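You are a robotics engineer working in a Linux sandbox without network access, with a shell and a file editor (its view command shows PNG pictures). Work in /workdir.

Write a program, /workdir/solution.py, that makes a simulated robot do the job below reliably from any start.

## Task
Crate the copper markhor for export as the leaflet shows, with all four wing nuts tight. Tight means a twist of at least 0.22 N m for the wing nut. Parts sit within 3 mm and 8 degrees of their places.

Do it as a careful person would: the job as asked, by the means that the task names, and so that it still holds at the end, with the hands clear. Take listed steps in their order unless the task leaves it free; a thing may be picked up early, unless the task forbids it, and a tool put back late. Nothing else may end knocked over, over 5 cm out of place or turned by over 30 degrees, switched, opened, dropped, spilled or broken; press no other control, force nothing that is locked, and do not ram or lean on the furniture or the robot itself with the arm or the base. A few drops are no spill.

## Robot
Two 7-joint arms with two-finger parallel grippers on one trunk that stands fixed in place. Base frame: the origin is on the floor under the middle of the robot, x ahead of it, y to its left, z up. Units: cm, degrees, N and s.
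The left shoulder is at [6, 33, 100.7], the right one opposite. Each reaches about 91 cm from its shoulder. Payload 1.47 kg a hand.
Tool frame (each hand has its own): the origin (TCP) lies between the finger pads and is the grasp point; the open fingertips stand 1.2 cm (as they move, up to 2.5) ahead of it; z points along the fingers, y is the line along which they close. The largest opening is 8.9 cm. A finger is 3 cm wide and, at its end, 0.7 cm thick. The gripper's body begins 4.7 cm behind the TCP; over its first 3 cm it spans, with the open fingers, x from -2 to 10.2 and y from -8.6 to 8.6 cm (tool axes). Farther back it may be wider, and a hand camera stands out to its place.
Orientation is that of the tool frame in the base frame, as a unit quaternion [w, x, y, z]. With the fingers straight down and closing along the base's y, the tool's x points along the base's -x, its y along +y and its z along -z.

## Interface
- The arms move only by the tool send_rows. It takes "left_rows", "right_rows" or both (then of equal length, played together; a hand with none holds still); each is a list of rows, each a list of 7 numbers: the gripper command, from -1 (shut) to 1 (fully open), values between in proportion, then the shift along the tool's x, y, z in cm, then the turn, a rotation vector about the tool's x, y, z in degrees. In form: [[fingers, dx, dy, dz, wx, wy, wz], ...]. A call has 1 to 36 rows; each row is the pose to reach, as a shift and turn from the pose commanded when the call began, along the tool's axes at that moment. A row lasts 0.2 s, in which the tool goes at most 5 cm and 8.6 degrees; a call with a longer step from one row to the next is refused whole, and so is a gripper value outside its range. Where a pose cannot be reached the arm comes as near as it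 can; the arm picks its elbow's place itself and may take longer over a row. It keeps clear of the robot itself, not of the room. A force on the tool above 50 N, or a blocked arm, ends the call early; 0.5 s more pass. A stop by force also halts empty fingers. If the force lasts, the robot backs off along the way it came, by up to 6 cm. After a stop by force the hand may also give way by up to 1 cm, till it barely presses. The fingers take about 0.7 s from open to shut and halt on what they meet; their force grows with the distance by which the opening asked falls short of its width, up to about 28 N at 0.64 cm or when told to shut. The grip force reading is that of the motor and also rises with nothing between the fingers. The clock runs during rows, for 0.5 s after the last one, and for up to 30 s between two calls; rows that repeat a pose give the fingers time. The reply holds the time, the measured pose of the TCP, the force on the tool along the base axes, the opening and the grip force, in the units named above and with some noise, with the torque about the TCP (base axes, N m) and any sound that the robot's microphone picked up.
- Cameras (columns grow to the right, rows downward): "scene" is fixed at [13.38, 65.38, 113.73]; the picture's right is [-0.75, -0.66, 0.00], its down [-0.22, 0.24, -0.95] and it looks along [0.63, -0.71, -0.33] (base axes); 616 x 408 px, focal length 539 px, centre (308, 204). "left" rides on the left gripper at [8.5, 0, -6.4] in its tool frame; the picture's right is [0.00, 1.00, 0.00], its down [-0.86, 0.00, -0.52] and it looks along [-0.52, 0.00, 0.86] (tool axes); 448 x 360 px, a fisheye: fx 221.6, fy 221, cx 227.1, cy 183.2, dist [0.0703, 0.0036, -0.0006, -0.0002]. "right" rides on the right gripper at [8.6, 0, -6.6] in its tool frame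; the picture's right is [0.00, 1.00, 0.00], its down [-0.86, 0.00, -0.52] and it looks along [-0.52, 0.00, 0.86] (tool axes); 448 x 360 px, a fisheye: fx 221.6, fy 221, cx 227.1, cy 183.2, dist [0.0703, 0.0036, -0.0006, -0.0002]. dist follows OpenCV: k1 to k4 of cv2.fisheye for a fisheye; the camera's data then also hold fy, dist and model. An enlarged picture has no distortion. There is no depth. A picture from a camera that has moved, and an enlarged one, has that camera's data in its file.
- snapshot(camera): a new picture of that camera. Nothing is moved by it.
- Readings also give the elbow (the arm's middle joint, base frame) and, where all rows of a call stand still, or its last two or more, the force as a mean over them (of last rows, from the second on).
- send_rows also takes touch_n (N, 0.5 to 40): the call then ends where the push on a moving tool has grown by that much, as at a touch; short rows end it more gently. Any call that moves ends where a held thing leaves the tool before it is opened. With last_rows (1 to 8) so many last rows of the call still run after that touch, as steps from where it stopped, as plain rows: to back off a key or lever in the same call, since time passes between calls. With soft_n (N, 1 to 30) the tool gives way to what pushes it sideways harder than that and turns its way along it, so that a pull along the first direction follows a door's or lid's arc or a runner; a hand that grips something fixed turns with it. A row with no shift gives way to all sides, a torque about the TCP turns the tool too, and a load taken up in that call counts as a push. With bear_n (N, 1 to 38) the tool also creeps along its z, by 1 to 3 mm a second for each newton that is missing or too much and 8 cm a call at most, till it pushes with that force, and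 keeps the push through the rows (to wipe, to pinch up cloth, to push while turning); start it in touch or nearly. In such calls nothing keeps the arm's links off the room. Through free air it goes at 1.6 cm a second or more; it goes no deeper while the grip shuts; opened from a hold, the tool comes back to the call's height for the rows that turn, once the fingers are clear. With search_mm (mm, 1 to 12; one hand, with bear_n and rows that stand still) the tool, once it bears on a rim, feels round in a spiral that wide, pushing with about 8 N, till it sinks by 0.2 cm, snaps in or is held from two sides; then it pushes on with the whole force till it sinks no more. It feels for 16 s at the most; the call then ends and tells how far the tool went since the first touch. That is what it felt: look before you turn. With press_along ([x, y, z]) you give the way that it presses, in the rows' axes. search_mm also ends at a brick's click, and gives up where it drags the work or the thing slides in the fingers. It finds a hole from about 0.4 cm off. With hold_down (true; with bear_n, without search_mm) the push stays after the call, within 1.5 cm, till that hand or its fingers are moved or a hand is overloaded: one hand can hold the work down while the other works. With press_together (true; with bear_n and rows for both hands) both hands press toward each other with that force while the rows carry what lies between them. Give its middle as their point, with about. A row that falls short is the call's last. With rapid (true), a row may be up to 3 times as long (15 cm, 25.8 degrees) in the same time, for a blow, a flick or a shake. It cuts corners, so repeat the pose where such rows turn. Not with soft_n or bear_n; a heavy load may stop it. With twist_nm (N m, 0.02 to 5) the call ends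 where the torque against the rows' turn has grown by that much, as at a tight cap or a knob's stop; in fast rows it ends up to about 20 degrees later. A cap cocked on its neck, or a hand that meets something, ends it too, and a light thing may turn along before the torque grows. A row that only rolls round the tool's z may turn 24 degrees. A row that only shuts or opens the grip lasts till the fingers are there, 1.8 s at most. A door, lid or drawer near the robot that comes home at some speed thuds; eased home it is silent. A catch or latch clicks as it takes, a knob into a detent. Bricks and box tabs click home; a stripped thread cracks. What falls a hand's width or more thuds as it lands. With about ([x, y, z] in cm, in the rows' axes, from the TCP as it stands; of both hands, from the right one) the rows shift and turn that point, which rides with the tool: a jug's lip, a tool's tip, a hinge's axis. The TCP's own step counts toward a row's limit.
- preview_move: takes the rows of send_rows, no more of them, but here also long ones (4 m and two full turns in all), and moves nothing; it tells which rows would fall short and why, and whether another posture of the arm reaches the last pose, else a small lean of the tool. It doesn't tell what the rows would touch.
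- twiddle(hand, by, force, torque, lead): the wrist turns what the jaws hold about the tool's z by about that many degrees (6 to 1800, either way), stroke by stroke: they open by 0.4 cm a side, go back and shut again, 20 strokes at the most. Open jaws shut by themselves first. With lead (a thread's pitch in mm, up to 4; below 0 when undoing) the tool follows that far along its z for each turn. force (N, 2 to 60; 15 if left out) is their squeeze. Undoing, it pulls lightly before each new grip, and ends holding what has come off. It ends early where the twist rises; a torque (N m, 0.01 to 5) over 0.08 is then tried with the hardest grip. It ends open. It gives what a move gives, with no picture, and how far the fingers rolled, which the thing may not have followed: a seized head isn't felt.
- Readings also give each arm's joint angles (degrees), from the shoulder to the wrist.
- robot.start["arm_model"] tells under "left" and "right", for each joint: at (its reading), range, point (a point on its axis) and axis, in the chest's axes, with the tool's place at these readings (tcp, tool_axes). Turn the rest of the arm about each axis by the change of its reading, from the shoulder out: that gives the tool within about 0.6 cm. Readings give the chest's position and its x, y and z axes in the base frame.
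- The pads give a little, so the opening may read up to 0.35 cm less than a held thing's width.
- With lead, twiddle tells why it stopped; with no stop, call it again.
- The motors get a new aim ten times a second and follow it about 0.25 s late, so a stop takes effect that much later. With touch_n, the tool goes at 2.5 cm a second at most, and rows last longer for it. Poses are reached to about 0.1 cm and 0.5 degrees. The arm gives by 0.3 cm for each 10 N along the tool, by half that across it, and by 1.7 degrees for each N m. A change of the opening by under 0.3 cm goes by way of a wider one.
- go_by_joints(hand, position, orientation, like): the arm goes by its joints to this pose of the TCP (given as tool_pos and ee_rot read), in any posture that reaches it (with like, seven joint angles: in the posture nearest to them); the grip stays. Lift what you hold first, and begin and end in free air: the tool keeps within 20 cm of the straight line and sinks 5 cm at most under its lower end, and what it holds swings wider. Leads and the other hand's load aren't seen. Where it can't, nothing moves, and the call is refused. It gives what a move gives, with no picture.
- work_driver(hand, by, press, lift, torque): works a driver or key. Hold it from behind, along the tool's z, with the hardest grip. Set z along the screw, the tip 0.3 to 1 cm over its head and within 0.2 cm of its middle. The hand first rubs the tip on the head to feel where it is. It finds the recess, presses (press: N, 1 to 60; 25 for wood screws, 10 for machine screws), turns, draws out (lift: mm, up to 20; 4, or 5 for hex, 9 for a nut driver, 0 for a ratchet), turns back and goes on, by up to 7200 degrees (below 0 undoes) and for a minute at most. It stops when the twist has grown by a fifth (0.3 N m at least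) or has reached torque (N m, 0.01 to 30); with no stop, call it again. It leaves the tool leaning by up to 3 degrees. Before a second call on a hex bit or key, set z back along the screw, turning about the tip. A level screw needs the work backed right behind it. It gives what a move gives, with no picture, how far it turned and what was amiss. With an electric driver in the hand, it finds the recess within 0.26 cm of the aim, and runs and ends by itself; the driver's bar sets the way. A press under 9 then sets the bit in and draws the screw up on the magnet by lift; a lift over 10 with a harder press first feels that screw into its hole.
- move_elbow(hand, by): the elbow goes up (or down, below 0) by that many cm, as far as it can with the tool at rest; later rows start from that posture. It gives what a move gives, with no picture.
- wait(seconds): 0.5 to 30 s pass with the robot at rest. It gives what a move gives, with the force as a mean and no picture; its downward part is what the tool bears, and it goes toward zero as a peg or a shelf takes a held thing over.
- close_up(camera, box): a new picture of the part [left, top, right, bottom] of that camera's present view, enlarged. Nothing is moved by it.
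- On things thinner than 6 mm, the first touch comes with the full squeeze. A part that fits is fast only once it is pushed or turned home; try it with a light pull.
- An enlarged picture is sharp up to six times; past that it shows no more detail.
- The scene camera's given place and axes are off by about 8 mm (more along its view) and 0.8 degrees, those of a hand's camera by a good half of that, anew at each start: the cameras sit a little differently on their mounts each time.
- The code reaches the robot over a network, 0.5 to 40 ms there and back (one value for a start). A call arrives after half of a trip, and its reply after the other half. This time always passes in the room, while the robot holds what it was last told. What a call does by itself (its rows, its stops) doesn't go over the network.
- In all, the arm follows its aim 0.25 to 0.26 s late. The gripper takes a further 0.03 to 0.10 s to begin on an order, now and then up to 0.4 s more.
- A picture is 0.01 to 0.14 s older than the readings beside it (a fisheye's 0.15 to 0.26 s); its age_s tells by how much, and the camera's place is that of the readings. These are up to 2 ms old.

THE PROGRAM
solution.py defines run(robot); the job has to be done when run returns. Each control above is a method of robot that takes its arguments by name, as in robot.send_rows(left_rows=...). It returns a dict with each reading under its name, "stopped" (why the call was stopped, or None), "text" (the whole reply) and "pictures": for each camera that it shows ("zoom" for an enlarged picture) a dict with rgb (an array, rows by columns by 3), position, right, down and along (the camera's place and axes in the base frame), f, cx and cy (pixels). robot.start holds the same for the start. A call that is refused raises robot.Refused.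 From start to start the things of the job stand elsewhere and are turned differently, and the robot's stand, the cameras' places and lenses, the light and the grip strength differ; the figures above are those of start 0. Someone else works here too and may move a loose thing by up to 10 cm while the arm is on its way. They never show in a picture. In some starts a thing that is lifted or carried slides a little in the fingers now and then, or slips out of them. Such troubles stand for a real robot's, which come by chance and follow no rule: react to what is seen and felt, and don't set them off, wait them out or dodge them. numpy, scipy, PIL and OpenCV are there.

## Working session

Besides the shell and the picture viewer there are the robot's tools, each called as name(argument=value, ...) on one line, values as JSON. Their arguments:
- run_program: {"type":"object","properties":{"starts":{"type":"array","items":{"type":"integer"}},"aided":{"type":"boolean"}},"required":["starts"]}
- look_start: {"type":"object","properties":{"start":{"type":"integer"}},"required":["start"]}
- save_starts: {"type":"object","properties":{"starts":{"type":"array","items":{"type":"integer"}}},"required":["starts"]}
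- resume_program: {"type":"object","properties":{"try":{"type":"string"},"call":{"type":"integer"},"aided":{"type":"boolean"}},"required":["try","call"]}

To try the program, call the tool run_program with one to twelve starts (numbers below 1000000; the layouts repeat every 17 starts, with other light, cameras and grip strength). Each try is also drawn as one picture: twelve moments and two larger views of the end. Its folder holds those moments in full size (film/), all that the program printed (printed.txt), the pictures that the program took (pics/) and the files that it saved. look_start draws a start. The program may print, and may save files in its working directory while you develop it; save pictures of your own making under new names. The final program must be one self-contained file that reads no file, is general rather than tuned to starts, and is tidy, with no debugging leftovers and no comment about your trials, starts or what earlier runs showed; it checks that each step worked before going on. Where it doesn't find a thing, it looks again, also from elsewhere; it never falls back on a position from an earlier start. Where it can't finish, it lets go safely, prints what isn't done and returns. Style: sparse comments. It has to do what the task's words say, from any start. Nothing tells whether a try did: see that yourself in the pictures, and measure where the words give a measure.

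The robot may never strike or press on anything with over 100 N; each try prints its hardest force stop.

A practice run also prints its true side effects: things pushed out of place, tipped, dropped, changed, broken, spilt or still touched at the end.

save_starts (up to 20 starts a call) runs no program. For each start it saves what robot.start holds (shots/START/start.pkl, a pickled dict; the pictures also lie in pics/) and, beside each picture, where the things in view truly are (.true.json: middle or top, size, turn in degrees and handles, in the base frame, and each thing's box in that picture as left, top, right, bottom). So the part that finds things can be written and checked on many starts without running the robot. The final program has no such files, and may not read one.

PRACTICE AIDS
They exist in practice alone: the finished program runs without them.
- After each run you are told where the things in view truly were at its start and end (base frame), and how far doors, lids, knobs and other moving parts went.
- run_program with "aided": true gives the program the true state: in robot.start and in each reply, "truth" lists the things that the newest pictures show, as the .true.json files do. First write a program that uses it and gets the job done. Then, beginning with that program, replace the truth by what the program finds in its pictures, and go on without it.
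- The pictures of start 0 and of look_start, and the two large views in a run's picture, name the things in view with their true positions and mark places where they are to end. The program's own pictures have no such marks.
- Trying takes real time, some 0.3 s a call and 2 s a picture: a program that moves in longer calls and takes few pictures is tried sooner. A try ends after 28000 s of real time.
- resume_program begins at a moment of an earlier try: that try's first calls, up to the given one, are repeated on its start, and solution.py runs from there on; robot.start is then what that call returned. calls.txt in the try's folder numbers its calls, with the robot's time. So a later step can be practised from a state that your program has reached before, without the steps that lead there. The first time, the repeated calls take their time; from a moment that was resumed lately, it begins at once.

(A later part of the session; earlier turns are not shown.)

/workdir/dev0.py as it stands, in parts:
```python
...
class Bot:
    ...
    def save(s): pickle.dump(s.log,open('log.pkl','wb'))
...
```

run_program(starts=[400,401,402,403,404,405,406,407,408,409,410,411])

```text
start 400: the program ran to its end; ended at 1760 s after 1489 calls; force stops 0; side effects: none; picture: runs/043_start400/film.png
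truly, at the start (base frame, cm): foam bed middle [59.6, 2.9, 75.6], turned -87.0 degrees; copper markhor miniature middle [58.1, -11.2, 76.0], turned 16.0 degrees; grooved post middle [53.7, 20.0, 77.7], turned -95.0 degrees; grooved post middle [69.2, 16.1, 77.7], turned -88.0 degrees; grooved post middle [63.1, 19.9, 77.7], turned -116.0 degrees; grooved post middle [68.9, 9.7, 77.7], turned -57.0 degrees; long slat middle [73.5, 25.0, 75.8], turned -90.0 degrees; long slat middle [70.1, 29.5, 75.8], turned -86.0 degrees; long slat middle [80.5, 25.0, 75.8], turned -90.0 degrees; long slat middle [83.7, 20.2, 75.8], turned -84.0 degrees; short slat middle [56.0, 31.5, 75.8], turned -90.0 degrees; short slat middle [59.5, 31.5, 75.8], turned -90.0 degrees; short slat middle [63.0, 31.5, 75.8], turned -90.0 degrees; short slat middle [66.5, 31.5, 75.8], turned -90.0 degrees; crate lid middle [78.2, -33.3, 75.2], turned -116.0 degrees; wing nut middle [55.0, -23.2, 74.9], turned -81.0 degrees
truly, at the end (base frame, cm): foam bed middle [75.5, -5.0, 77.8], turned -90.0 degrees; copper markhor miniature middle [75.4, -5.5, 79.6], turned 0.0 degrees; grooved post middle [69.2, 4.4, 79.9], turned -90.0 degrees; grooved post middle [81.9, -14.4, 79.9], turned -90.0 degrees; grooved post middle [69.1, -14.4, 79.9], turned 180.0 degrees; grooved post middle [82.0, 4.4, 79.9], turned 0.0 degrees; long slat middle [69.1, -4.9, 78.0], turned 90.0 degrees; long slat middle [69.1, -4.9, 81.7], turned -91.0 degrees; long slat middle [81.9, -5.0, 81.7], turned -90.0 degrees; long slat middle [81.9, -5.0, 78.0], turned 90.0 degrees; short slat middle [75.5, -14.4, 78.0], turned 180.0 degrees; short slat middle [75.6, 4.5, 78.0], turned 0.0 degrees; short slat middle [75.5,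 -14.5, 81.7], turned 180.0 degrees; short slat middle [75.6, 4.5, 81.7], turned 0.0 degrees; crate lid middle [75.5, -5.0, 84.8], turned 90.0 degrees; wing nut middle [69.0, -14.3, 85.3], turned -37.0 degrees
The markhor is crated and all four wing nuts are tight.

start 401: the program ran to its end; ended at 1800 s after 1492 calls; force stops 0; side effects: none; picture: runs/043_start401/film.png
truly, at the start (base frame, cm): foam bed middle [58.7, 7.0, 75.6], turned -86.0 degrees; copper markhor miniature middle [58.6, -10.1, 76.0], turned 20.0 degrees; grooved post middle [55.8, 18.6, 77.7], turned -84.0 degrees; grooved post middle [73.1, 10.3, 77.7], turned -112.0 degrees; grooved post middle [54.2, 13.5, 77.7], turned -76.0 degrees; grooved post middle [67.3, 13.8, 77.7], turned -80.0 degrees; long slat middle [71.7, 27.8, 75.8], turned -69.0 degrees; long slat middle [77.0, 25.0, 75.8], turned -90.0 degrees; long slat middle [80.5, 25.0, 75.8], turned -90.0 degrees; long slat middle [85.7, 28.0, 75.8], turned -93.0 degrees; short slat middle [56.0, 31.5, 75.8], turned -90.0 degrees; short slat middle [59.5, 31.5, 75.8], turned -90.0 degrees; short slat middle [63.0, 31.5, 75.8], turned -90.0 degrees; short slat middle [66.5, 31.5, 75.8], turned -90.0 degrees; crate lid middle [76.9, -35.2, 75.2], turned -113.0 degrees; wing nut middle [58.0, -23.7, 74.9], turned -95.0 degrees
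truly, at the end (base frame, cm): foam bed middle [75.3, -4.9, 77.8], turned 90.0 degrees; copper markhor miniature middle [75.1, -5.6, 79.6], turned 0.0 degrees; grooved post middle [69.0, -14.3, 79.9], turned -179.0 degrees; grooved post middle [69.0, 4.4, 79.9], turned -91.0 degrees; grooved post middle [81.8, 4.4, 79.9], turned 0.0 degrees; grooved post middle [81.8, -14.4, 79.9], turned -90.0 degrees; long slat middle [68.9, -4.9, 78.0], turned -90.0 degrees; long slat middle [81.7, -4.9, 78.0], turned -90.0 degrees; long slat middle [68.9, -4.9, 81.7], turned 90.0 degrees; long slat middle [81.7, -5.0, 81.7], turned 90.0 degrees; short slat middle [75.3, -14.3, 78.0], turned 180.0 degrees; short slat middle [75.3, 4.5, 78.0], turned 0.0 degrees; short slat middle [75.4, -14.3, 81.7], turned 180.0 degrees; short slat middle [75.3, 4.5, 81.7], turned 0.0 degrees; crate lid middle [75.4, -5.0, 84.8], turned 90.0 degrees; wing nut middle [68.9, -14.3, 85.3], turned -44.0 degrees
Setback: the markhor slipped out of the right hand.
Setback: something slipped out of a hand.
Setback: the wing nut was not gripped.
The markhor is crated and all four wing nuts are tight.

start 402: the program ran to its end; ended at 4171 s after 2924 calls; force stops 0; side effects: none; picture: runs/043_start402/film.png
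truly, at the start (base frame, cm): foam bed middle [58.2, 2.5, 75.6], turned -71.0 degrees; copper markhor miniature middle [59.8, -14.1, 76.0], turned 5.0 degrees; grooved post middle [57.0, 18.5, 77.7], turned -109.0 degrees; grooved post middle [71.1, 13.3, 77.7], turned -99.0 degrees; grooved post middle [68.0, 19.0, 77.7], turned -63.0 degrees; grooved post middle [58.3, 11.2, 77.7], turned -102.0 degrees; long slat middle [73.5, 25.0, 75.8], turned -90.0 degrees; long slat middle [77.1, 28.9, 75.8], turned -89.0 degrees; long slat middle [87.3, 25.5, 75.8], turned -86.0 degrees; long slat middle [84.0, 25.0, 75.8], turned -90.0 degrees; short slat middle [56.0, 31.5, 75.8], turned -90.0 degrees; short slat middle [59.5, 31.5, 75.8], turned -90.0 degrees; short slat middle [63.0, 31.5, 75.8], turned -90.0 degrees; short slat middle [66.5, 31.5, 75.8], turned -90.0 degrees; crate lid middle [74.4, -40.0, 75.2], turned -88.0 degrees; wing nut middle [57.6, -25.8, 74.9], turned -69.0 degrees
truly, at the end (base frame, cm): foam bed middle [57.2, -5.0, 77.8], turned -31.0 degrees; copper markhor miniature middle [57.1, -4.6, 79.6], turned 66.0 degrees; grooved post middle [45.8, -5.8, 79.9], turned -31.0 degrees; grooved post middle [68.5, -4.4, 79.9], turned -34.0 degrees; grooved post middle [62.0, -15.3, 79.9], turned -117.0 degrees; grooved post middle [52.4, 5.2, 79.9], turned -31.0 degrees; long slat middle [53.9, -10.5, 78.0], turned -31.0 degrees; long slat middle [60.5, 0.5, 78.0], turned -31.0 degrees; long slat middle [88.9, 25.6, 74.3], turned -86.0 degrees; long slat middle [51.5, -10.4, 80.0], turned -65.0 degrees; short slat middle [65.2, -9.8, 78.0], turned -121.0 degrees; short slat middle [49.1, -0.3, 78.0], turned 59.0 degrees; short slat middle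 [63.0, 31.5, 75.8], turned -90.0 degrees; short slat middle [66.5, 31.5, 75.8], turned -90.0 degrees; crate lid middle [74.4, -40.0, 75.2], turned -88.0 degrees; wing nut middle [57.6, -25.8, 74.9], turned -69.0 degrees
Setback: the long slat does not go into its place.
Stopped: there were too many setbacks. Not done: fitting the long slat, fitting the short slat, fitting the lid, fitting the wing nut, tightening the wing nuts, putting the crate back.

start 403: the program ran to its end; ended at 1741 s after 1472 calls; force stops 0; side effects: none; picture: runs/043_start403/film.png
truly, at the start (base frame, cm): foam bed middle [58.4, 5.4, 75.6], turned -85.0 degrees; copper markhor miniature middle [56.2, -7.9, 76.0], turned 0.0 degrees; grooved post middle [52.4, 15.0, 77.7], turned -85.0 degrees; grooved post middle [71.9, 12.8, 77.7], turned -82.0 degrees; grooved post middle [65.8, 19.2, 77.7], turned -106.0 degrees; grooved post middle [65.6, 12.4, 77.7], turned -97.0 degrees; long slat middle [70.4, 24.5, 75.8], turned -95.0 degrees; long slat middle [77.0, 25.0, 75.8], turned -90.0 degrees; long slat middle [80.5, 25.0, 75.8], turned -90.0 degrees; long slat middle [83.9, 28.6, 75.8], turned -91.0 degrees; short slat middle [56.0, 31.5, 75.8], turned -90.0 degrees; short slat middle [59.5, 31.5, 75.8], turned -90.0 degrees; short slat middle [63.0, 31.5, 75.8], turned -90.0 degrees; short slat middle [66.5, 31.5, 75.8], turned -90.0 degrees; crate lid middle [77.8, -30.5, 75.2], turned -70.0 degrees; wing nut middle [57.0, -25.5, 74.9], turned -115.0 degrees
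truly, at the end (base frame, cm): foam bed middle [75.4, -5.0, 77.8], turned -91.0 degrees; copper markhor miniature middle [75.2, -5.5, 79.6], turned -1.0 degrees; grooved post middle [81.8, -14.5, 79.9], turned -91.0 degrees; grooved post middle [69.2, 4.4, 79.9], turned -90.0 degrees; grooved post middle [69.0, -14.4, 79.9], turned -179.0 degrees; grooved post middle [81.9, 4.2, 79.9], turned -91.0 degrees; long slat middle [69.0, -5.0, 78.0], turned -91.0 degrees; long slat middle [81.8, -5.1, 78.0], turned -90.0 degrees; long slat middle [69.0, -5.0, 81.7], turned 89.0 degrees; long slat middle [81.8, -5.1, 81.7], turned 90.0 degrees; short slat middle [75.4, -14.5, 78.0], turned 179.0 degrees; short slat middle [75.6, 4.3, 78.0], turned -1.0 degrees; short slat middle [75.4, -14.5, 81.7], turned 179.0 degrees; short slat middle [75.6, 4.4, 81.7], turned -1.0 degrees; crate lid middle [75.5, -5.0, 84.8], turned -90.0 degrees; wing nut middle [81.9, 4.3, 85.3], turned 3.0 degrees
The markhor is crated and all four wing nuts are tight.

start 404: the program ran to its end; ended at 1768 s after 1475 calls; force stops 0; side effects: none; picture: runs/043_start404/film.png
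truly, at the start (base frame, cm): foam bed middle [59.3, 4.4, 75.6], turned -74.0 degrees; copper markhor miniature middle [59.2, -14.0, 76.0], turned 6.0 degrees; grooved post middle [52.4, 19.0, 77.7], turned -89.0 degrees; grooved post middle [69.3, 11.5, 77.7], turned -110.0 degrees; grooved post middle [63.5, 19.3, 77.7], turned -97.0 degrees; grooved post middle [68.7, 18.0, 77.7], turned -100.0 degrees; long slat middle [73.9, 27.1, 75.8], turned -86.0 degrees; long slat middle [88.0, 27.1, 75.8], turned -81.0 degrees; long slat middle [76.9, 30.3, 75.8], turned -91.0 degrees; long slat middle [84.0, 25.0, 75.8], turned -90.0 degrees; short slat middle [56.0, 31.5, 75.8], turned -90.0 degrees; short slat middle [59.5, 31.5, 75.8], turned -90.0 degrees; short slat middle [63.0, 31.5, 75.8], turned -90.0 degrees; short slat middle [66.5, 31.5, 75.8], turned -90.0 degrees; crate lid middle [76.8, -38.2, 75.2], turned -106.0 degrees; wing nut middle [57.8, -25.9, 74.9], turned -64.0 degrees
truly, at the end (base frame, cm): foam bed middle [75.3, -5.0, 77.8], turned -90.0 degrees; copper markhor miniature middle [75.3, -5.5, 79.6], turned 1.0 degrees; grooved post middle [81.8, -14.4, 79.9], turned -88.0 degrees; grooved post middle [81.7, 4.4, 79.9], turned -89.0 degrees; grooved post middle [69.0, 4.3, 79.9], turned -91.0 degrees; grooved post middle [69.0, -14.5, 79.9], turned -180.0 degrees; long slat middle [68.9, -5.1, 78.0], turned 90.0 degrees; long slat middle [81.7, -5.0, 81.7], turned -90.0 degrees; long slat middle [68.9, -5.1, 81.7], turned -90.0 degrees; long slat middle [81.7, -5.0, 78.0], turned -90.0 degrees; short slat middle [75.4, -14.4, 78.0], turned -180.0 degrees; short slat middle [75.3, 4.3, 78.0], turned 0.0 degrees; short slat middle [75.3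, -14.5, 81.7], turned -180.0 degrees; short slat middle [75.3, 4.3, 81.7], turned 0.0 degrees; crate lid middle [75.5, -5.0, 84.8], turned 90.0 degrees; wing nut middle [69.0, -14.4, 85.3], turned -54.0 degrees
Setback: the wing nut was not gripped.
The markhor is crated and all four wing nuts are tight.

start 405: the program ran to its end; ended at 1973 s after 1636 calls; force stops 0; side effects: none; picture: runs/043_start405/film.png
truly, at the start (base frame, cm): foam bed middle [60.2, 4.8, 75.6], turned -88.0 degrees; copper markhor miniature middle [60.1, -8.1, 76.0], turned -5.0 degrees; grooved post middle [57.9, 20.2, 77.7], turned -84.0 degrees; grooved post middle [73.0, 9.5, 77.7], turned -97.0 degrees; grooved post middle [66.9, 20.8, 77.7], turned -75.0 degrees; grooved post middle [58.7, 14.3, 77.7], turned -109.0 degrees; long slat middle [72.4, 21.2, 75.8], turned -103.0 degrees; long slat middle [77.0, 25.0, 75.8], turned -90.0 degrees; long slat middle [86.3, 23.5, 75.8], turned -90.0 degrees; long slat middle [84.0, 25.0, 75.8], turned -90.0 degrees; short slat middle [56.0, 31.5, 75.8], turned -90.0 degrees; short slat middle [59.5, 31.5, 75.8], turned -90.0 degrees; short slat middle [63.0, 31.5, 75.8], turned -90.0 degrees; short slat middle [66.5, 31.5, 75.8], turned -90.0 degrees; crate lid middle [71.5, -33.5, 75.2], turned -92.0 degrees; wing nut middle [60.2, -26.3, 74.9], turned -78.0 degrees
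truly, at the end (base frame, cm): foam bed middle [75.3, -5.0, 77.8], turned -90.0 degrees; copper markhor miniature middle [75.2, -5.6, 79.6], turned 0.0 degrees; grooved post middle [69.0, 4.4, 79.9], turned 0.0 degrees; grooved post middle [81.7, -14.4, 79.9], turned -89.0 degrees; grooved post middle [69.0, -14.4, 79.9], turned 179.0 degrees; grooved post middle [81.8, 4.4, 79.9], turned -90.0 degrees; long slat middle [68.9, -5.0, 78.0], turned -90.0 degrees; long slat middle [81.7, -5.0, 78.0], turned -90.0 degrees; long slat middle [81.7, -5.0, 81.7], turned -90.0 degrees; long slat middle [68.9, -5.0, 81.7], turned 90.0 degrees; short slat middle [75.4, -14.4, 78.0], turned 180.0 degrees; short slat middle [75.4, 4.4, 78.0], turned 0.0 degrees; short slat middle [75.4, -14.4, 81.7], turned 180.0 degrees; short slat middle [75.4, 4.4, 81.7], turned 0.0 degrees; crate lid middle [75.4, -5.0, 84.8], turned -90.0 degrees; wing nut middle [68.9, -14.4, 85.3], turned 135.0 degrees
Setback: the post slipped out of the left hand.
Setback: the post slipped out of the left hand.
Setback: the post is not where it was.
Setback: the wing nut slipped out of the right hand.
The markhor is crated and all four wing nuts are tight.

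start 406: the program ran to its end; ended at 1814 s after 1476 calls; force stops 0; side effects: none; picture: runs/043_start406/film.png
truly, at the start (base frame, cm): foam bed middle [57.6, 3.3, 75.6], turned -72.0 degrees; copper markhor miniature middle [58.4, -13.5, 76.0], turned 0.0 degrees; grooved post middle [53.5, 20.0, 77.7], turned -111.0 degrees; grooved post middle [68.5, 12.4, 77.7], turned -110.0 degrees; grooved post middle [61.9, 19.1, 77.7], turned -107.0 degrees; grooved post middle [58.2, 13.9, 77.7], turned -107.0 degrees; long slat middle [70.1, 24.8, 75.8], turned -89.0 degrees; long slat middle [72.9, 28.1, 75.8], turned -93.0 degrees; long slat middle [80.2, 22.3, 75.8], turned -87.0 degrees; long slat middle [84.1, 26.6, 75.8], turned -88.0 degrees; short slat middle [56.0, 31.5, 75.8], turned -90.0 degrees; short slat middle [59.5, 31.5, 75.8], turned -90.0 degrees; short slat middle [63.0, 31.5, 75.8], turned -90.0 degrees; short slat middle [66.5, 31.5, 75.8], turned -90.0 degrees; crate lid middle [73.8, -31.7, 75.2], turned -84.0 degrees; wing nut middle [58.6, -25.0, 74.9], turned -58.0 degrees
truly, at the end (base frame, cm): foam bed middle [75.3, -4.9, 77.8], turned -90.0 degrees; copper markhor miniature middle [75.2, -5.3, 79.6], turned 0.0 degrees; grooved post middle [69.0, -14.3, 79.9], turned 179.0 degrees; grooved post middle [81.8, -14.3, 79.9], turned -90.0 degrees; grooved post middle [69.0, 4.5, 79.9], turned -90.0 degrees; grooved post middle [81.8, 4.5, 79.9], turned -89.0 degrees; long slat middle [69.0, -4.9, 78.0], turned 90.0 degrees; long slat middle [69.0, -4.9, 81.7], turned -90.0 degrees; long slat middle [81.8, -4.9, 78.0], turned -90.0 degrees; long slat middle [81.8, -4.9, 81.7], turned -90.0 degrees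; short slat middle [75.3, -14.3, 78.0], turned 180.0 degrees; short slat middle [75.4, 4.5, 78.0], turned 0.0 degrees; short slat middle [75.4, -14.3, 81.7], turned 180.0 degrees; short slat middle [75.4, 4.5, 81.7], turned 0.0 degrees; crate lid middle [75.4, -5.0, 84.8], turned 90.0 degrees; wing nut middle [68.9, -14.2, 85.3], turned -49.0 degrees
Setback: the pallet met something.
Setback: the markhor has shifted.
The markhor is crated and all four wing nuts are tight.

start 407: the program ran to its end; ended at 1794 s after 1482 calls; force stops 0; side effects: none; picture: runs/043_start407/film.png
truly, at the start (base frame, cm): foam bed middle [57.0, 6.3, 75.6], turned -84.0 degrees; copper markhor miniature middle [57.0, -7.6, 76.0], turned 2.0 degrees; grooved post middle [57.3, 20.9, 77.7], turned -87.0 degrees; grooved post middle [69.3, 15.3, 77.7], turned -78.0 degrees; grooved post middle [56.9, 12.5, 77.7], turned -91.0 degrees; grooved post middle [63.1, 14.6, 77.7], turned -104.0 degrees; long slat middle [73.5, 25.0, 75.8], turned -90.0 degrees; long slat middle [77.0, 25.0, 75.8], turned -90.0 degrees; long slat middle [90.0, 22.1, 75.8], turned -106.0 degrees; long slat middle [84.0, 25.0, 75.8], turned -90.0 degrees; short slat middle [56.0, 31.5, 75.8], turned -90.0 degrees; short slat middle [59.5, 31.5, 75.8], turned -90.0 degrees; short slat middle [63.0, 31.5, 75.8], turned -90.0 degrees; short slat middle [66.5, 31.5, 75.8], turned -90.0 degrees; crate lid middle [76.9, -37.1, 75.2], turned -66.0 degrees; wing nut middle [59.7, -24.0, 74.9], turned -75.0 degrees
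truly, at the end (base frame, cm): foam bed middle [75.3, -5.0, 77.8], turned -90.0 degrees; copper markhor miniature middle [75.5, -5.4, 79.6], turned 0.0 degrees; grooved post middle [69.0, -14.4, 79.9], turned 179.0 degrees; grooved post middle [69.1, 4.4, 79.9], turned -91.0 degrees; grooved post middle [81.8, 4.4, 79.9], turned -90.0 degrees; grooved post middle [81.8, -14.4, 79.9], turned -90.0 degrees; long slat middle [69.0, -5.0, 78.0], turned -90.0 degrees; long slat middle [81.9, -5.0, 78.0], turned -90.0 degrees; long slat middle [81.9, -5.0, 81.7], turned 90.0 degrees; long slat middle [69.0, -5.0, 81.7], turned 90.0 degrees; short slat middle [75.4, -14.4, 78.0], turned 180.0 degrees; short slat middle [75.4, 4.4, 78.0], turned 0.0 degrees; short slat middle [75.4, -14.4, 81.7], turned 180.0 degrees; short slat middle [75.4, 4.4, 81.7], turned 0.0 degrees; crate lid middle [75.4, -4.9, 84.8], turned -90.0 degrees; wing nut middle [68.9, -14.3, 85.3], turned -41.0 degrees
The markhor is crated and all four wing nuts are tight.

start 408: the program ran to its end; ended at 1902 s after 1567 calls; force stops 0; side effects: none; picture: runs/043_start408/film.png
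truly, at the start (base frame, cm): foam bed middle [59.7, 5.6, 75.6], turned -99.0 degrees; copper markhor miniature middle [60.2, -9.6, 76.0], turned 9.0 degrees; grooved post middle [55.4, 22.3, 77.7], turned -68.0 degrees; grooved post middle [67.2, 19.1, 77.7], turned -64.0 degrees; grooved post middle [69.4, 13.8, 77.7], turned -74.0 degrees; grooved post middle [57.6, 12.8, 77.7], turned -64.0 degrees; long slat middle [73.5, 25.0, 75.8], turned -90.0 degrees; long slat middle [77.0, 25.0, 75.8], turned -90.0 degrees; long slat middle [80.5, 25.0, 75.8], turned -90.0 degrees; long slat middle [86.1, 18.8, 75.8], turned -73.0 degrees; short slat middle [56.0, 31.5, 75.8], turned -90.0 degrees; short slat middle [59.5, 31.5, 75.8], turned -90.0 degrees; short slat middle [63.0, 31.5, 75.8], turned -90.0 degrees; short slat middle [66.5, 31.5, 75.8], turned -90.0 degrees; crate lid middle [72.8, -35.5, 75.2], turned -99.0 degrees; wing nut middle [61.1, -23.6, 74.9], turned -92.0 degrees
truly, at the end (base frame, cm): foam bed middle [75.4, -4.9, 77.8], turned 90.0 degrees; copper markhor miniature middle [75.3, -5.5, 79.6], turned 0.0 degrees; grooved post middle [69.0, -14.4, 79.9], turned 180.0 degrees; grooved post middle [69.1, 4.5, 79.9], turned -91.0 degrees; grooved post middle [81.8, -14.4, 79.9], turned -89.0 degrees; grooved post middle [81.9, 4.4, 79.9], turned 0.0 degrees; long slat middle [69.0, -5.0, 78.0], turned -90.0 degrees; long slat middle [81.9, -5.0, 78.0], turned 89.0 degrees; long slat middle [81.8, -5.0, 81.7], turned -90.0 degrees; long slat middle [69.0, -5.0, 81.7], turned 90.0 degrees; short slat middle [75.4, -14.4, 78.0], turned 180.0 degrees; short slat middle [75.5, 4.4, 78.0], turned 0.0 degrees; short slat middle [75.4, -14.4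, 81.7], turned 180.0 degrees; short slat middle [75.6, 4.4, 81.7], turned 0.0 degrees; crate lid middle [75.4, -5.0, 84.8], turned -90.0 degrees; wing nut middle [69.0, -14.3, 85.3], turned -52.0 degrees
Setback: the foam slipped out of the right hand.
Setback: the long slat slipped out of the left hand.
Setback: something slipped out of a hand.
Setback: the pallet slipped out of the right hand.
Setback: the crate does not stand between its cleats.
The markhor is crated and all four wing nuts are tight.

start 409: the program ran to its end; ended at 1894 s after 1551 calls; force stops 0; side effects: none; picture: runs/043_start409/film.png
truly, at the start (base frame, cm): foam bed middle [58.2, 3.6, 75.6], turned -89.0 degrees; copper markhor miniature middle [56.1, -9.0, 76.0], turned 2.0 degrees; grooved post middle [57.6, 18.8, 77.7], turned -113.0 degrees; grooved post middle [69.0, 14.6, 77.7], turned -87.0 degrees; grooved post middle [66.4, 19.5, 77.7], turned -51.0 degrees; grooved post middle [58.3, 11.1, 77.7], turned -65.0 degrees; long slat middle [72.3, 28.1, 75.8], turned -82.0 degrees; long slat middle [77.0, 25.0, 75.8], turned -90.0 degrees; long slat middle [80.5, 25.0, 75.8], turned -90.0 degrees; long slat middle [84.0, 25.0, 75.8], turned -90.0 degrees; short slat middle [56.0, 31.5, 75.8], turned -90.0 degrees; short slat middle [59.5, 31.5, 75.8], turned -90.0 degrees; short slat middle [63.0, 31.5, 75.8], turned -90.0 degrees; short slat middle [66.5, 31.5, 75.8], turned -90.0 degrees; crate lid middle [75.1, -32.7, 75.2], turned -114.0 degrees; wing nut middle [55.7, -25.4, 74.9], turned -124.0 degrees
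truly, at the end (base frame, cm): foam bed middle [75.3, -5.0, 77.8], turned -90.0 degrees; copper markhor miniature middle [75.2, -5.6, 79.6], turned -1.0 degrees; grooved post middle [69.0, 4.4, 79.9], turned -88.0 degrees; grooved post middle [81.8, -14.4, 79.9], turned 2.0 degrees; grooved post middle [69.0, -14.5, 79.9], turned -90.0 degrees; grooved post middle [81.8, 4.4, 79.9], turned 0.0 degrees; long slat middle [81.8, -5.0, 78.0], turned 90.0 degrees; long slat middle [69.0, -5.1, 78.0], turned 90.0 degrees; long slat middle [69.0, -5.1, 81.7], turned 90.0 degrees; long slat middle [81.8, -5.0, 81.7], turned -90.0 degrees; short slat middle [75.4, -14.5, 78.0], turned -180.0 degrees; short slat middle [75.4, 4.4, 78.0], turned 0.0 degrees; short slat middle [75.4, -14.5, 81.7], turned -180.0 degrees; short slat middle [75.4, 4.4, 81.7], turned 0.0 degrees; crate lid middle [75.4, -5.0, 84.8], turned -90.0 degrees; wing nut middle [68.9, -14.4, 85.3], turned -45.0 degrees
Setback: the short slat slipped out of the left hand.
Setback: the wing nut was not gripped.
Setback: the pallet slipped out of the right hand.
The markhor is crated and all four wing nuts are tight.

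start 410: the program ran to its end; ended at 2101 s after 1741 calls; force stops 0; side effects: none; picture: runs/043_start410/film.png
truly, at the start (base frame, cm): foam bed middle [57.6, 9.3, 75.6], turned -81.0 degrees; copper markhor miniature middle [57.7, -10.9, 76.0], turned 6.0 degrees; grooved post middle [55.4, 21.6, 77.7], turned -116.0 degrees; grooved post middle [71.6, 10.8, 77.7], turned -86.0 degrees; grooved post middle [69.8, 16.3, 77.7], turned -67.0 degrees; grooved post middle [63.6, 19.0, 77.7], turned -121.0 degrees; long slat middle [73.5, 25.0, 75.8], turned -90.0 degrees; long slat middle [77.0, 25.0, 75.8], turned -90.0 degrees; long slat middle [80.5, 25.0, 75.8], turned -90.0 degrees; long slat middle [84.0, 25.0, 75.8], turned -90.0 degrees; short slat middle [56.0, 31.5, 75.8], turned -90.0 degrees; short slat middle [59.5, 31.5, 75.8], turned -90.0 degrees; short slat middle [63.0, 31.5, 75.8], turned -90.0 degrees; short slat middle [66.5, 31.5, 75.8], turned -90.0 degrees; crate lid middle [77.3, -30.7, 75.2], turned -71.0 degrees; wing nut middle [59.8, -22.5, 74.9], turned -85.0 degrees
truly, at the end (base frame, cm): foam bed middle [75.3, -4.9, 77.8], turned -90.0 degrees; copper markhor miniature middle [75.3, -5.5, 79.6], turned 0.0 degrees; grooved post middle [69.0, -14.4, 79.9], turned -180.0 degrees; grooved post middle [81.8, 4.5, 79.9], turned -90.0 degrees; grooved post middle [81.8, -14.3, 79.9], turned -89.0 degrees; grooved post middle [69.0, 4.4, 79.9], turned -90.0 degrees; long slat middle [69.0, -5.0, 78.0], turned -90.0 degrees; long slat middle [81.8, -4.9, 78.0], turned -90.0 degrees; long slat middle [69.0, -5.0, 81.7], turned 90.0 degrees; long slat middle [81.8, -5.0, 81.7], turned -90.0 degrees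; short slat middle [75.4, -14.4, 78.0], turned -180.0 degrees; short slat middle [75.4, 4.4, 78.0], turned 0.0 degrees; short slat middle [75.4, 4.5, 81.7], turned 0.0 degrees; short slat middle [75.4, -14.4, 81.7], turned -180.0 degrees; crate lid middle [75.4, -4.9, 84.8], turned -90.0 degrees; wing nut middle [69.0, -14.4, 85.3], turned 131.0 degrees
Setback: the short slat does not go into its place.
Setback: the short slat was not gripped.
Setback: the wing nut was not gripped.
Setback: the wing nut was not gripped by its hub.
The markhor is crated and all four wing nuts are tight.

start 411: the program ran to its end; ended at 1865 s after 1525 calls; force stops 0; side effects: none; picture: runs/043_start411/film.png
truly, at the start (base frame, cm): foam bed middle [58.9, 4.8, 75.6], turned -93.0 degrees; copper markhor miniature middle [59.9, -8.1, 76.0], turned 0.0 degrees; grooved post middle [55.9, 20.4, 77.7], turned -98.0 degrees; grooved post middle [62.3, 19.8, 77.7], turned -122.0 degrees; grooved post middle [54.2, 14.6, 77.7], turned -51.0 degrees; grooved post middle [62.8, 11.0, 77.7], turned -103.0 degrees; long slat middle [69.7, 19.8, 75.8], turned -90.0 degrees; long slat middle [86.6, 16.3, 75.8], turned -90.0 degrees; long slat middle [76.7, 28.7, 75.8], turned -95.0 degrees; long slat middle [91.0, 18.0, 75.8], turned -105.0 degrees; short slat middle [56.0, 31.5, 75.8], turned -90.0 degrees; short slat middle [59.5, 31.5, 75.8], turned -90.0 degrees; short slat middle [63.0, 31.5, 75.8], turned -90.0 degrees; short slat middle [66.5, 31.5, 75.8], turned -90.0 degrees; crate lid middle [86.8, -31.3, 75.2], turned -88.0 degrees; wing nut middle [71.3, -20.6, 74.9], turned -102.0 degrees
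truly, at the end (base frame, cm): foam bed middle [75.3, -4.9, 77.8], turned -90.0 degrees; copper markhor miniature middle [75.2, -5.4, 79.6], turned 0.0 degrees; grooved post middle [69.0, -14.3, 79.9], turned 180.0 degrees; grooved post middle [69.1, 4.4, 79.9], turned -93.0 degrees; grooved post middle [81.8, -14.4, 79.9], turned -1.0 degrees; grooved post middle [81.8, 4.4, 79.9], turned -90.0 degrees; long slat middle [68.9, -5.0, 78.0], turned -90.0 degrees; long slat middle [81.8, -5.0, 78.0], turned -90.0 degrees; long slat middle [68.9, -5.0, 81.7], turned -90.0 degrees; long slat middle [81.8, -5.0, 81.7], turned 90.0 degrees; short slat middle [75.3, -14.4, 78.0], turned -180.0 degrees; short slat middle [75.4, 4.4, 78.0], turned 0.0 degrees; short slat middle [75.3, -14.4, 81.7], turned 180.0 degrees; short slat middle [75.5, 4.4, 81.7], turned 0.0 degrees; crate lid middle [75.5, -5.0, 84.8], turned -90.0 degrees; wing nut middle [68.9, -14.3, 85.3], turned 132.0 degrees
Setback: the markhor slipped out of the right hand.
The markhor is crated and all four wing nuts are tight.
```

```bash
cd /workdir; for d in runs/043_*; do echo $d $(stat -c %y $d/film.png | cut -c12-19) $(ls $d/pics | wc -l) first $(stat -c %y $d/pics/$(ls $d/pics | head -1) | cut -c12-19) last $(stat -c %y $d/pics/$(ls -t $d/pics | head -1) | cut -c12-19); done; ls runs/043_start402; wc -l runs/043_start402/calls.txt; sed -n 1,5p runs/043_start402/calls.txt | cut -c1-250; nproc
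```

```text
runs/043_start400 00:00:00 630 first 00:00:00 last 00:00:00
runs/043_start401 00:00:00 622 first 00:00:00 last 00:00:00
runs/043_start402 00:00:00 1302 first 00:00:00 last 00:00:00
runs/043_start403 00:00:00 602 first 00:00:00 last 00:00:00
runs/043_start404 00:00:00 606 first 00:00:00 last 00:00:00
runs/043_start405 00:00:00 714 first 00:00:00 last 00:00:00
runs/043_start406 00:00:00 630 first 00:00:00 last 00:00:00
runs/043_start407 00:00:00 588 first 00:00:00 last 00:00:00
runs/043_start408 00:00:00 636 first 00:00:00 last 00:00:00
runs/043_start409 00:00:00 636 first 00:00:00 last 00:00:00
runs/043_start410 00:00:00 754 first 00:00:00 last 00:00:00
runs/043_start411 00:00:00 608 first 00:00:00 last 00:00:00
calls.txt
film
film.png
pics
printed.txt
solution.py
2924 runs/043_start402/calls.txt
1 5.2 s go_by_joints
2 9.5 s go_by_joints
3 10.5 s wait
4 10.6 s snapshot
5 11.8 s go_by_joints
2
```

View /workdir/runs/043_start402/film.png

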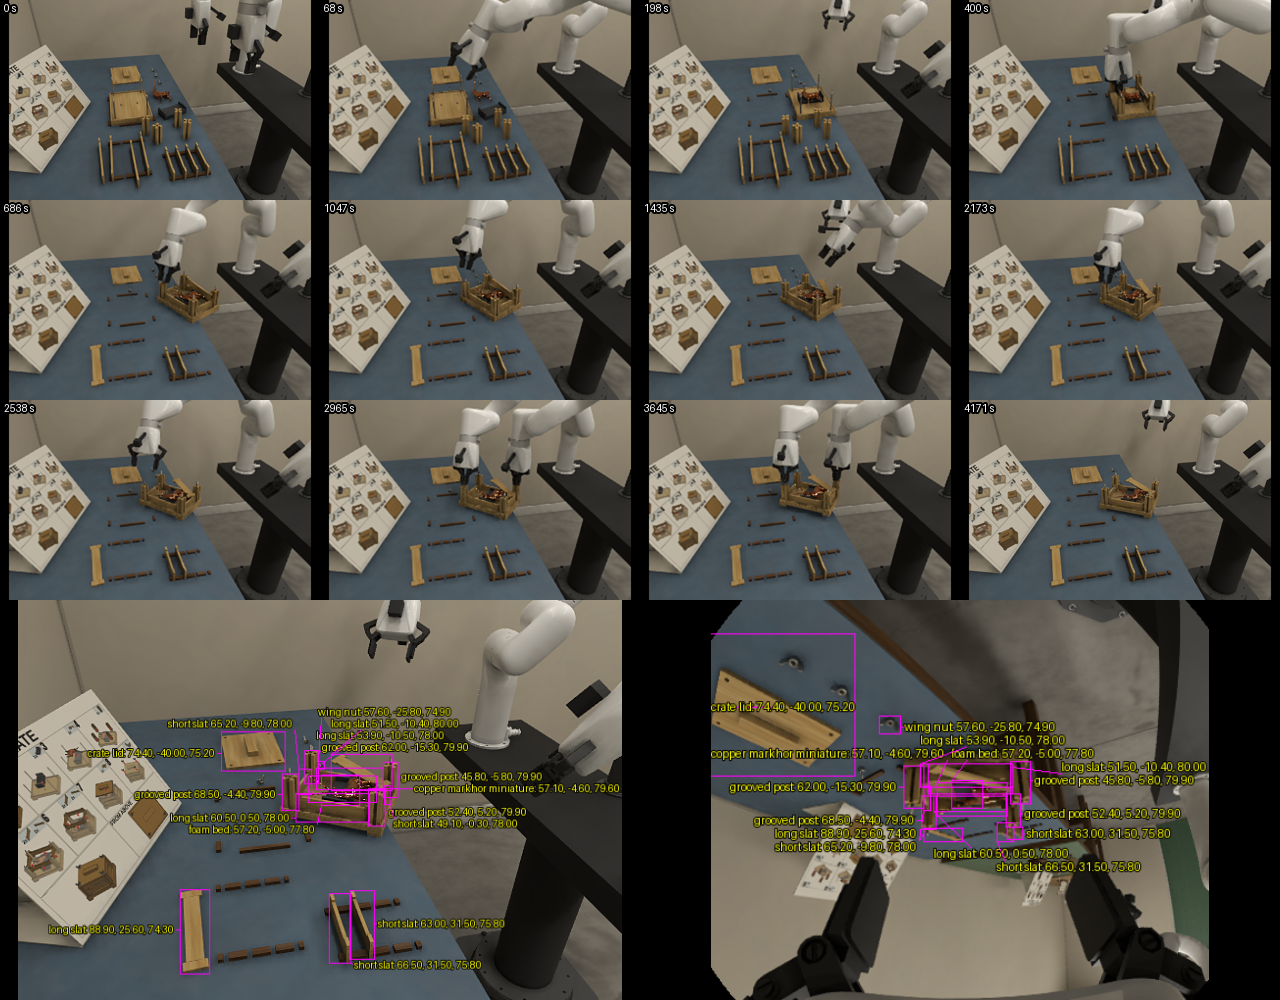

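```bash
cd /workdir && cat mont.py | head -30; awk '$2>440 && $2<760' runs/043_start402/calls.txt | awk '{printf "%s:%s:%s ", $1,$2,substr($4,1,4)}' | cut -c1-6000; echo; ls runs/043_start402/pics | grep png | sed -n '85,175p' | tr '\n' ' '; for d in $(ls -d runs/03[0-9]_*); do l=$(grep "built; real" $d/notes.txt 2>/dev/null| tail -1); echo "$l" | grep -q "== 19" && echo $d $l; done | awk '{print $1,$2,$7,$10}' | tr '\n' ';'
```

```text
import sys
from PIL import Image
def mont(files,out,cols=2,scale=1.0):
    ims=[Image.open(f).convert('RGB') for f in files]
    ims=[i.resize((int(i.width*scale),int(i.height*scale)),Image.LANCZOS) for i in ims]
    w=max(i.width for i in ims);h=max(i.height for i in ims)
    rows=(len(ims)+cols-1)//cols
    M=Image.new('RGB',(w*cols,h*rows))
    for k,i in enumerate(ims): M.paste(i,((k%cols)*w,(k//cols)*h))
    M.save(out)
if __name__=='__main__':
    mont(sys.argv[4:],sys.argv[1],int(sys.argv[2]),float(sys.argv[3]))
377:442.8:send 378:443.7:send 379:445.7:send 380:446.7:wait 381:446.7:clos 382:446.8:clos 383:446.8:clos 384:446.9:clos 385:448.1:send 386:450.6:go_b 387:452.5:send 388:453.6:send 389:454.7:wait 390:454.7:clos 391:455.7:send 392:457.4:send 393:458.3:send 394:459.4:send 395:460.1:send 396:466.5:send 397:467.4:send 398:468.4:wait 399:468.4:clos 400:468.5:clos 401:468.6:clos 402:468.6:clos 403:469.8:send 404:470.7:send 405:473.9:send 406:478.0:send 407:479.0:wait 408:479.0:clos 409:479.1:clos 410:479.1:clos 411:482.4:send 412:483.4:send 413:485.3:send 414:486.3:wait 415:486.3:clos 416:486.4:clos 417:486.5:clos 418:486.5:clos 419:487.6:send 420:490.5:go_b 421:491.4:send 422:492.7:send 423:493.7:wait 424:493.8:clos 425:494.7:send 426:495.7:send 427:497.4:send 428:498.3:send 429:499.4:send 430:500.4:send 431:505.9:send 432:506.9:send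 433:507.9:wait 434:507.9:clos 435:508.0:clos 436:508.1:clos 437:508.1:clos 438:509.8:send 439:510.7:send 440:513.0:send 441:514.8:send 442:515.8:wait 443:515.8:clos 444:516.0:clos 445:516.0:clos 446:516.8:send 447:517.8:send 448:519.8:send 449:520.7:send 450:521.7:wait 451:521.7:clos 452:521.9:clos 453:521.9:clos 454:522.0:clos 455:523.5:send 456:524.5:send 457:529.2:send 458:530.2:wait 459:530.2:clos 460:530.5:clos 461:530.6:clos 462:531.9:send 463:533.0:send 464:534.1:send 465:535.1:wait 466:535.1:clos 467:535.2:clos 468:535.3:clos 469:535.4:clos 470:537.9:send 471:540.6:send 472:543.9:send 473:545.0:wait 474:545.0:clos 475:545.1:clos 476:545.2:clos 477:546.5:send 478:547.5:send 479:550.1:send 480:551.1:send 481:552.1:wait 482:552.1:clos 483:552.4:clos 484:552.5:clos 485:552.5:clos 486:554.4:send 487:555.3:send 488:556.2:send 489:560.5:send 490:564.7:send 491:565.7:wait 492:565.7:clos 493:566.5:clos 494:566.5:clos 495:567.8:send 496:568.9:send 497:569.6:send 498:570.6:wait 499:570.7:clos 500:570.8:clos 501:570.9:clos 502:570.9:clos 503:572.6:send 504:573.5:send 505:576.1:send 506:579.8:send 507:580.9:wait 508:580.9:clos 509:581.6:clos 510:581.7:clos 511:583.1:send 512:584.2:send 513:585.5:send 514:587.8:send 515:588.8:send 516:589.7:send 517:590.8:send 518:591.9:send 519:595.2:go_b 520:596.5:send 521:599.6:go_b 522:600.6:wait 523:600.7:clos 524:600.8:clos 525:602.9:go_b 526:603.9:wait 527:603.9:clos 528:605.1:go_b 529:606.1:wait 530:606.1:clos 531:607.3:go_b 532:608.3:wait 533:608.3:clos 534:616.3:go_b 535:617.3:wait 536:617.3:clos 537:619.2:go_b 538:620.2:wait 539:620.3:clos 540:623.1:go_b 541:624.2:wait 542:624.2:clos 543:630.5:go_b 544:631.5:wait 545:631.5:clos 546:633.4:go_b 547:634.4:wait 548:634.4:clos 549:637.4:go_b 550:638.4:wait 551:638.5:clos 552:644.7:go_b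 553:645.7:wait 554:645.8:clos 555:647.6:go_b 556:648.7:wait 557:648.7:clos 558:651.5:go_b 559:652.5:wait 560:652.6:clos 561:658.1:go_b 562:659.2:wait 563:659.2:clos 564:661.1:go_b 565:662.1:wait 566:662.1:clos 567:665.1:go_b 568:666.1:wait 569:666.1:clos 570:671.7:go_b 571:674.0:go_b 572:675.1:wait 573:675.1:clos 574:675.2:clos 575:677.6:go_b 576:680.1:go_b 577:681.1:wait 578:681.2:clos 579:681.2:clos 580:684.2:go_b 581:685.3:send 582:686.5:send 583:687.4:send 584:688.3:send 585:690.2:go_b 586:691.3:send 587:692.5:send 588:693.6:send 589:695.1:send 590:699.5:send 591:701.6:send 592:702.6:send 593:704.1:send 594:706.0:go_b 595:707.2:send 596:710.1:go_b 597:711.2:send 598:712.2:wait 599:712.2:clos 600:712.3:clos 601:714.7:go_b 602:717.8:go_b 603:718.8:wait 604:718.8:clos 605:718.9:clos 606:722.0:go_b 607:724.5:go_b 608:725.6:wait 609:725.6:clos 610:725.7:clos 611:728.6:go_b 612:729.7:send 613:731.0:send 614:731.9:send 615:734.5:go_b 616:736.4:send 617:737.5:send 618:738.4:send 619:739.4:send 620:740.5:send 621:742.0:send 622:746.1:send 623:748.2:send 624:749.2:send 625:750.7:send 626:752.6:go_b 627:753.8:send 628:756.6:go_b 629:757.8:send 630:758.8:wait 631:758.8:clos 632:758.9:clos 

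1278_zoom.png 1279_zoom.png 1283_zoom.png 1284_zoom.png 1304_zoom.png 1305_zoom.png 1309_zoom.png 130_right.png 1310_zoom.png 1314_zoom.png 1315_zoom.png 131_zoom.png 132_zoom.png 1335_zoom.png 1336_zoom.png 133_zoom.png 1340_zoom.png 1341_zoom.png 1345_zoom.png 1346_zoom.png 1367_zoom.png 1368_zoom.png 1372_zoom.png 1373_zoom.png 1377_zoom.png 1378_zoom.png 1399_zoom.png 1400_zoom.png 1404_zoom.png 1405_zoom.png 1409_zoom.png 1410_zoom.png 1430_zoom.png 1431_zoom.png 1435_zoom.png 1436_zoom.png 1440_zoom.png 1441_zoom.png 145_right.png 1461_zoom.png 1462_zoom.png 1466_zoom.png 1467_zoom.png 146_zoom.png 1471_zoom.png 1472_zoom.png 147_zoom.png 148_zoom.png 1492_zoom.png 1493_zoom.png 1497_zoom.png 1498_zoom.png 1502_zoom.png 1503_zoom.png 1523_zoom.png 1524_zoom.png 1528_zoom.png 1529_zoom.png 1533_zoom.png 1534_zoom.png 1553_zoom.png 1554_zoom.png 1558_zoom.png 1559_zoom.png 155_zoom.png 1563_zoom.png 1564_zoom.png 156_zoom.png 1584_zoom.png 1585_zoom.png 1589_zoom.png 1590_zoom.png 1594_zoom.png 1595_zoom.png 1615_zoom.png 1616_zoom.png 161_zoom.png 1620_zoom.png 1621_zoom.png 1625_zoom.png 1626_zoom.png 162_zoom.png 1644_zoom.png 1645_zoom.png 1649_zoom.png 1650_zoom.png 1654_zoom.png 1655_zoom.png 1675_zoom.png 1676_zoom.png 1680_zoom.png runs/031_start10 2091 4069 3338;runs/031_start9 2571 4584 4126;runs/032_start12 1821 3278 2635;runs/034_start13 1610 3161 2119;runs/034_start14 1702 3622 2528;runs/036_start15 1430 3207 1833;runs/036_start16 1476 3209 1921;runs/039_start200 1491 5253 1790;runs/039_start202 1565 5418 1889;runs/039_start203 1541 5373 1879;runs/039_start204 1599 5605 1958;runs/039_start205 1642 5748 1985;runs/039_start206 1819 5657 2174;runs/039_start207 1533 5034 1821;runs/039_start209 1595 5528 1969;runs/039_start210 1787 5847 2210;runs/039_start211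 1456 5048 1753;
```

```bash
cd /workdir && python3 - <<'E'
from PIL import Image, ImageDraw
import glob,os
fs=sorted(glob.glob('runs/043_start402/pics/*.png'),key=lambda f:int(os.path.basename(f).split('_')[0]))
fs=[f for f in fs if 415<=int(os.path.basename(f).split('_')[0])<=527]
print(len(fs))
S=225;cols=7
M=Image.new('RGB',(S*cols,S*((len(fs)+cols-1)//cols)))
for k,f in enumerate(fs):
    im=Image.open(f).convert('RGB'); im.thumbnail((S,S)); ImageDraw.Draw(im).text((3,3),os.path.basename(f)[:-4],fill=(255,255,0)); M.paste(im,((k%cols)*S,(k//cols)*S))
M.save('tmp/m402.png')
E
ls -d runs/031_* runs/032_* runs/034_* runs/036_* | tr '\n' ' '
```

```text
41
runs/031_start10 runs/031_start9 runs/032_start11 runs/032_start12 runs/034_start13 runs/034_start14 runs/036_start15 runs/036_start16 
```

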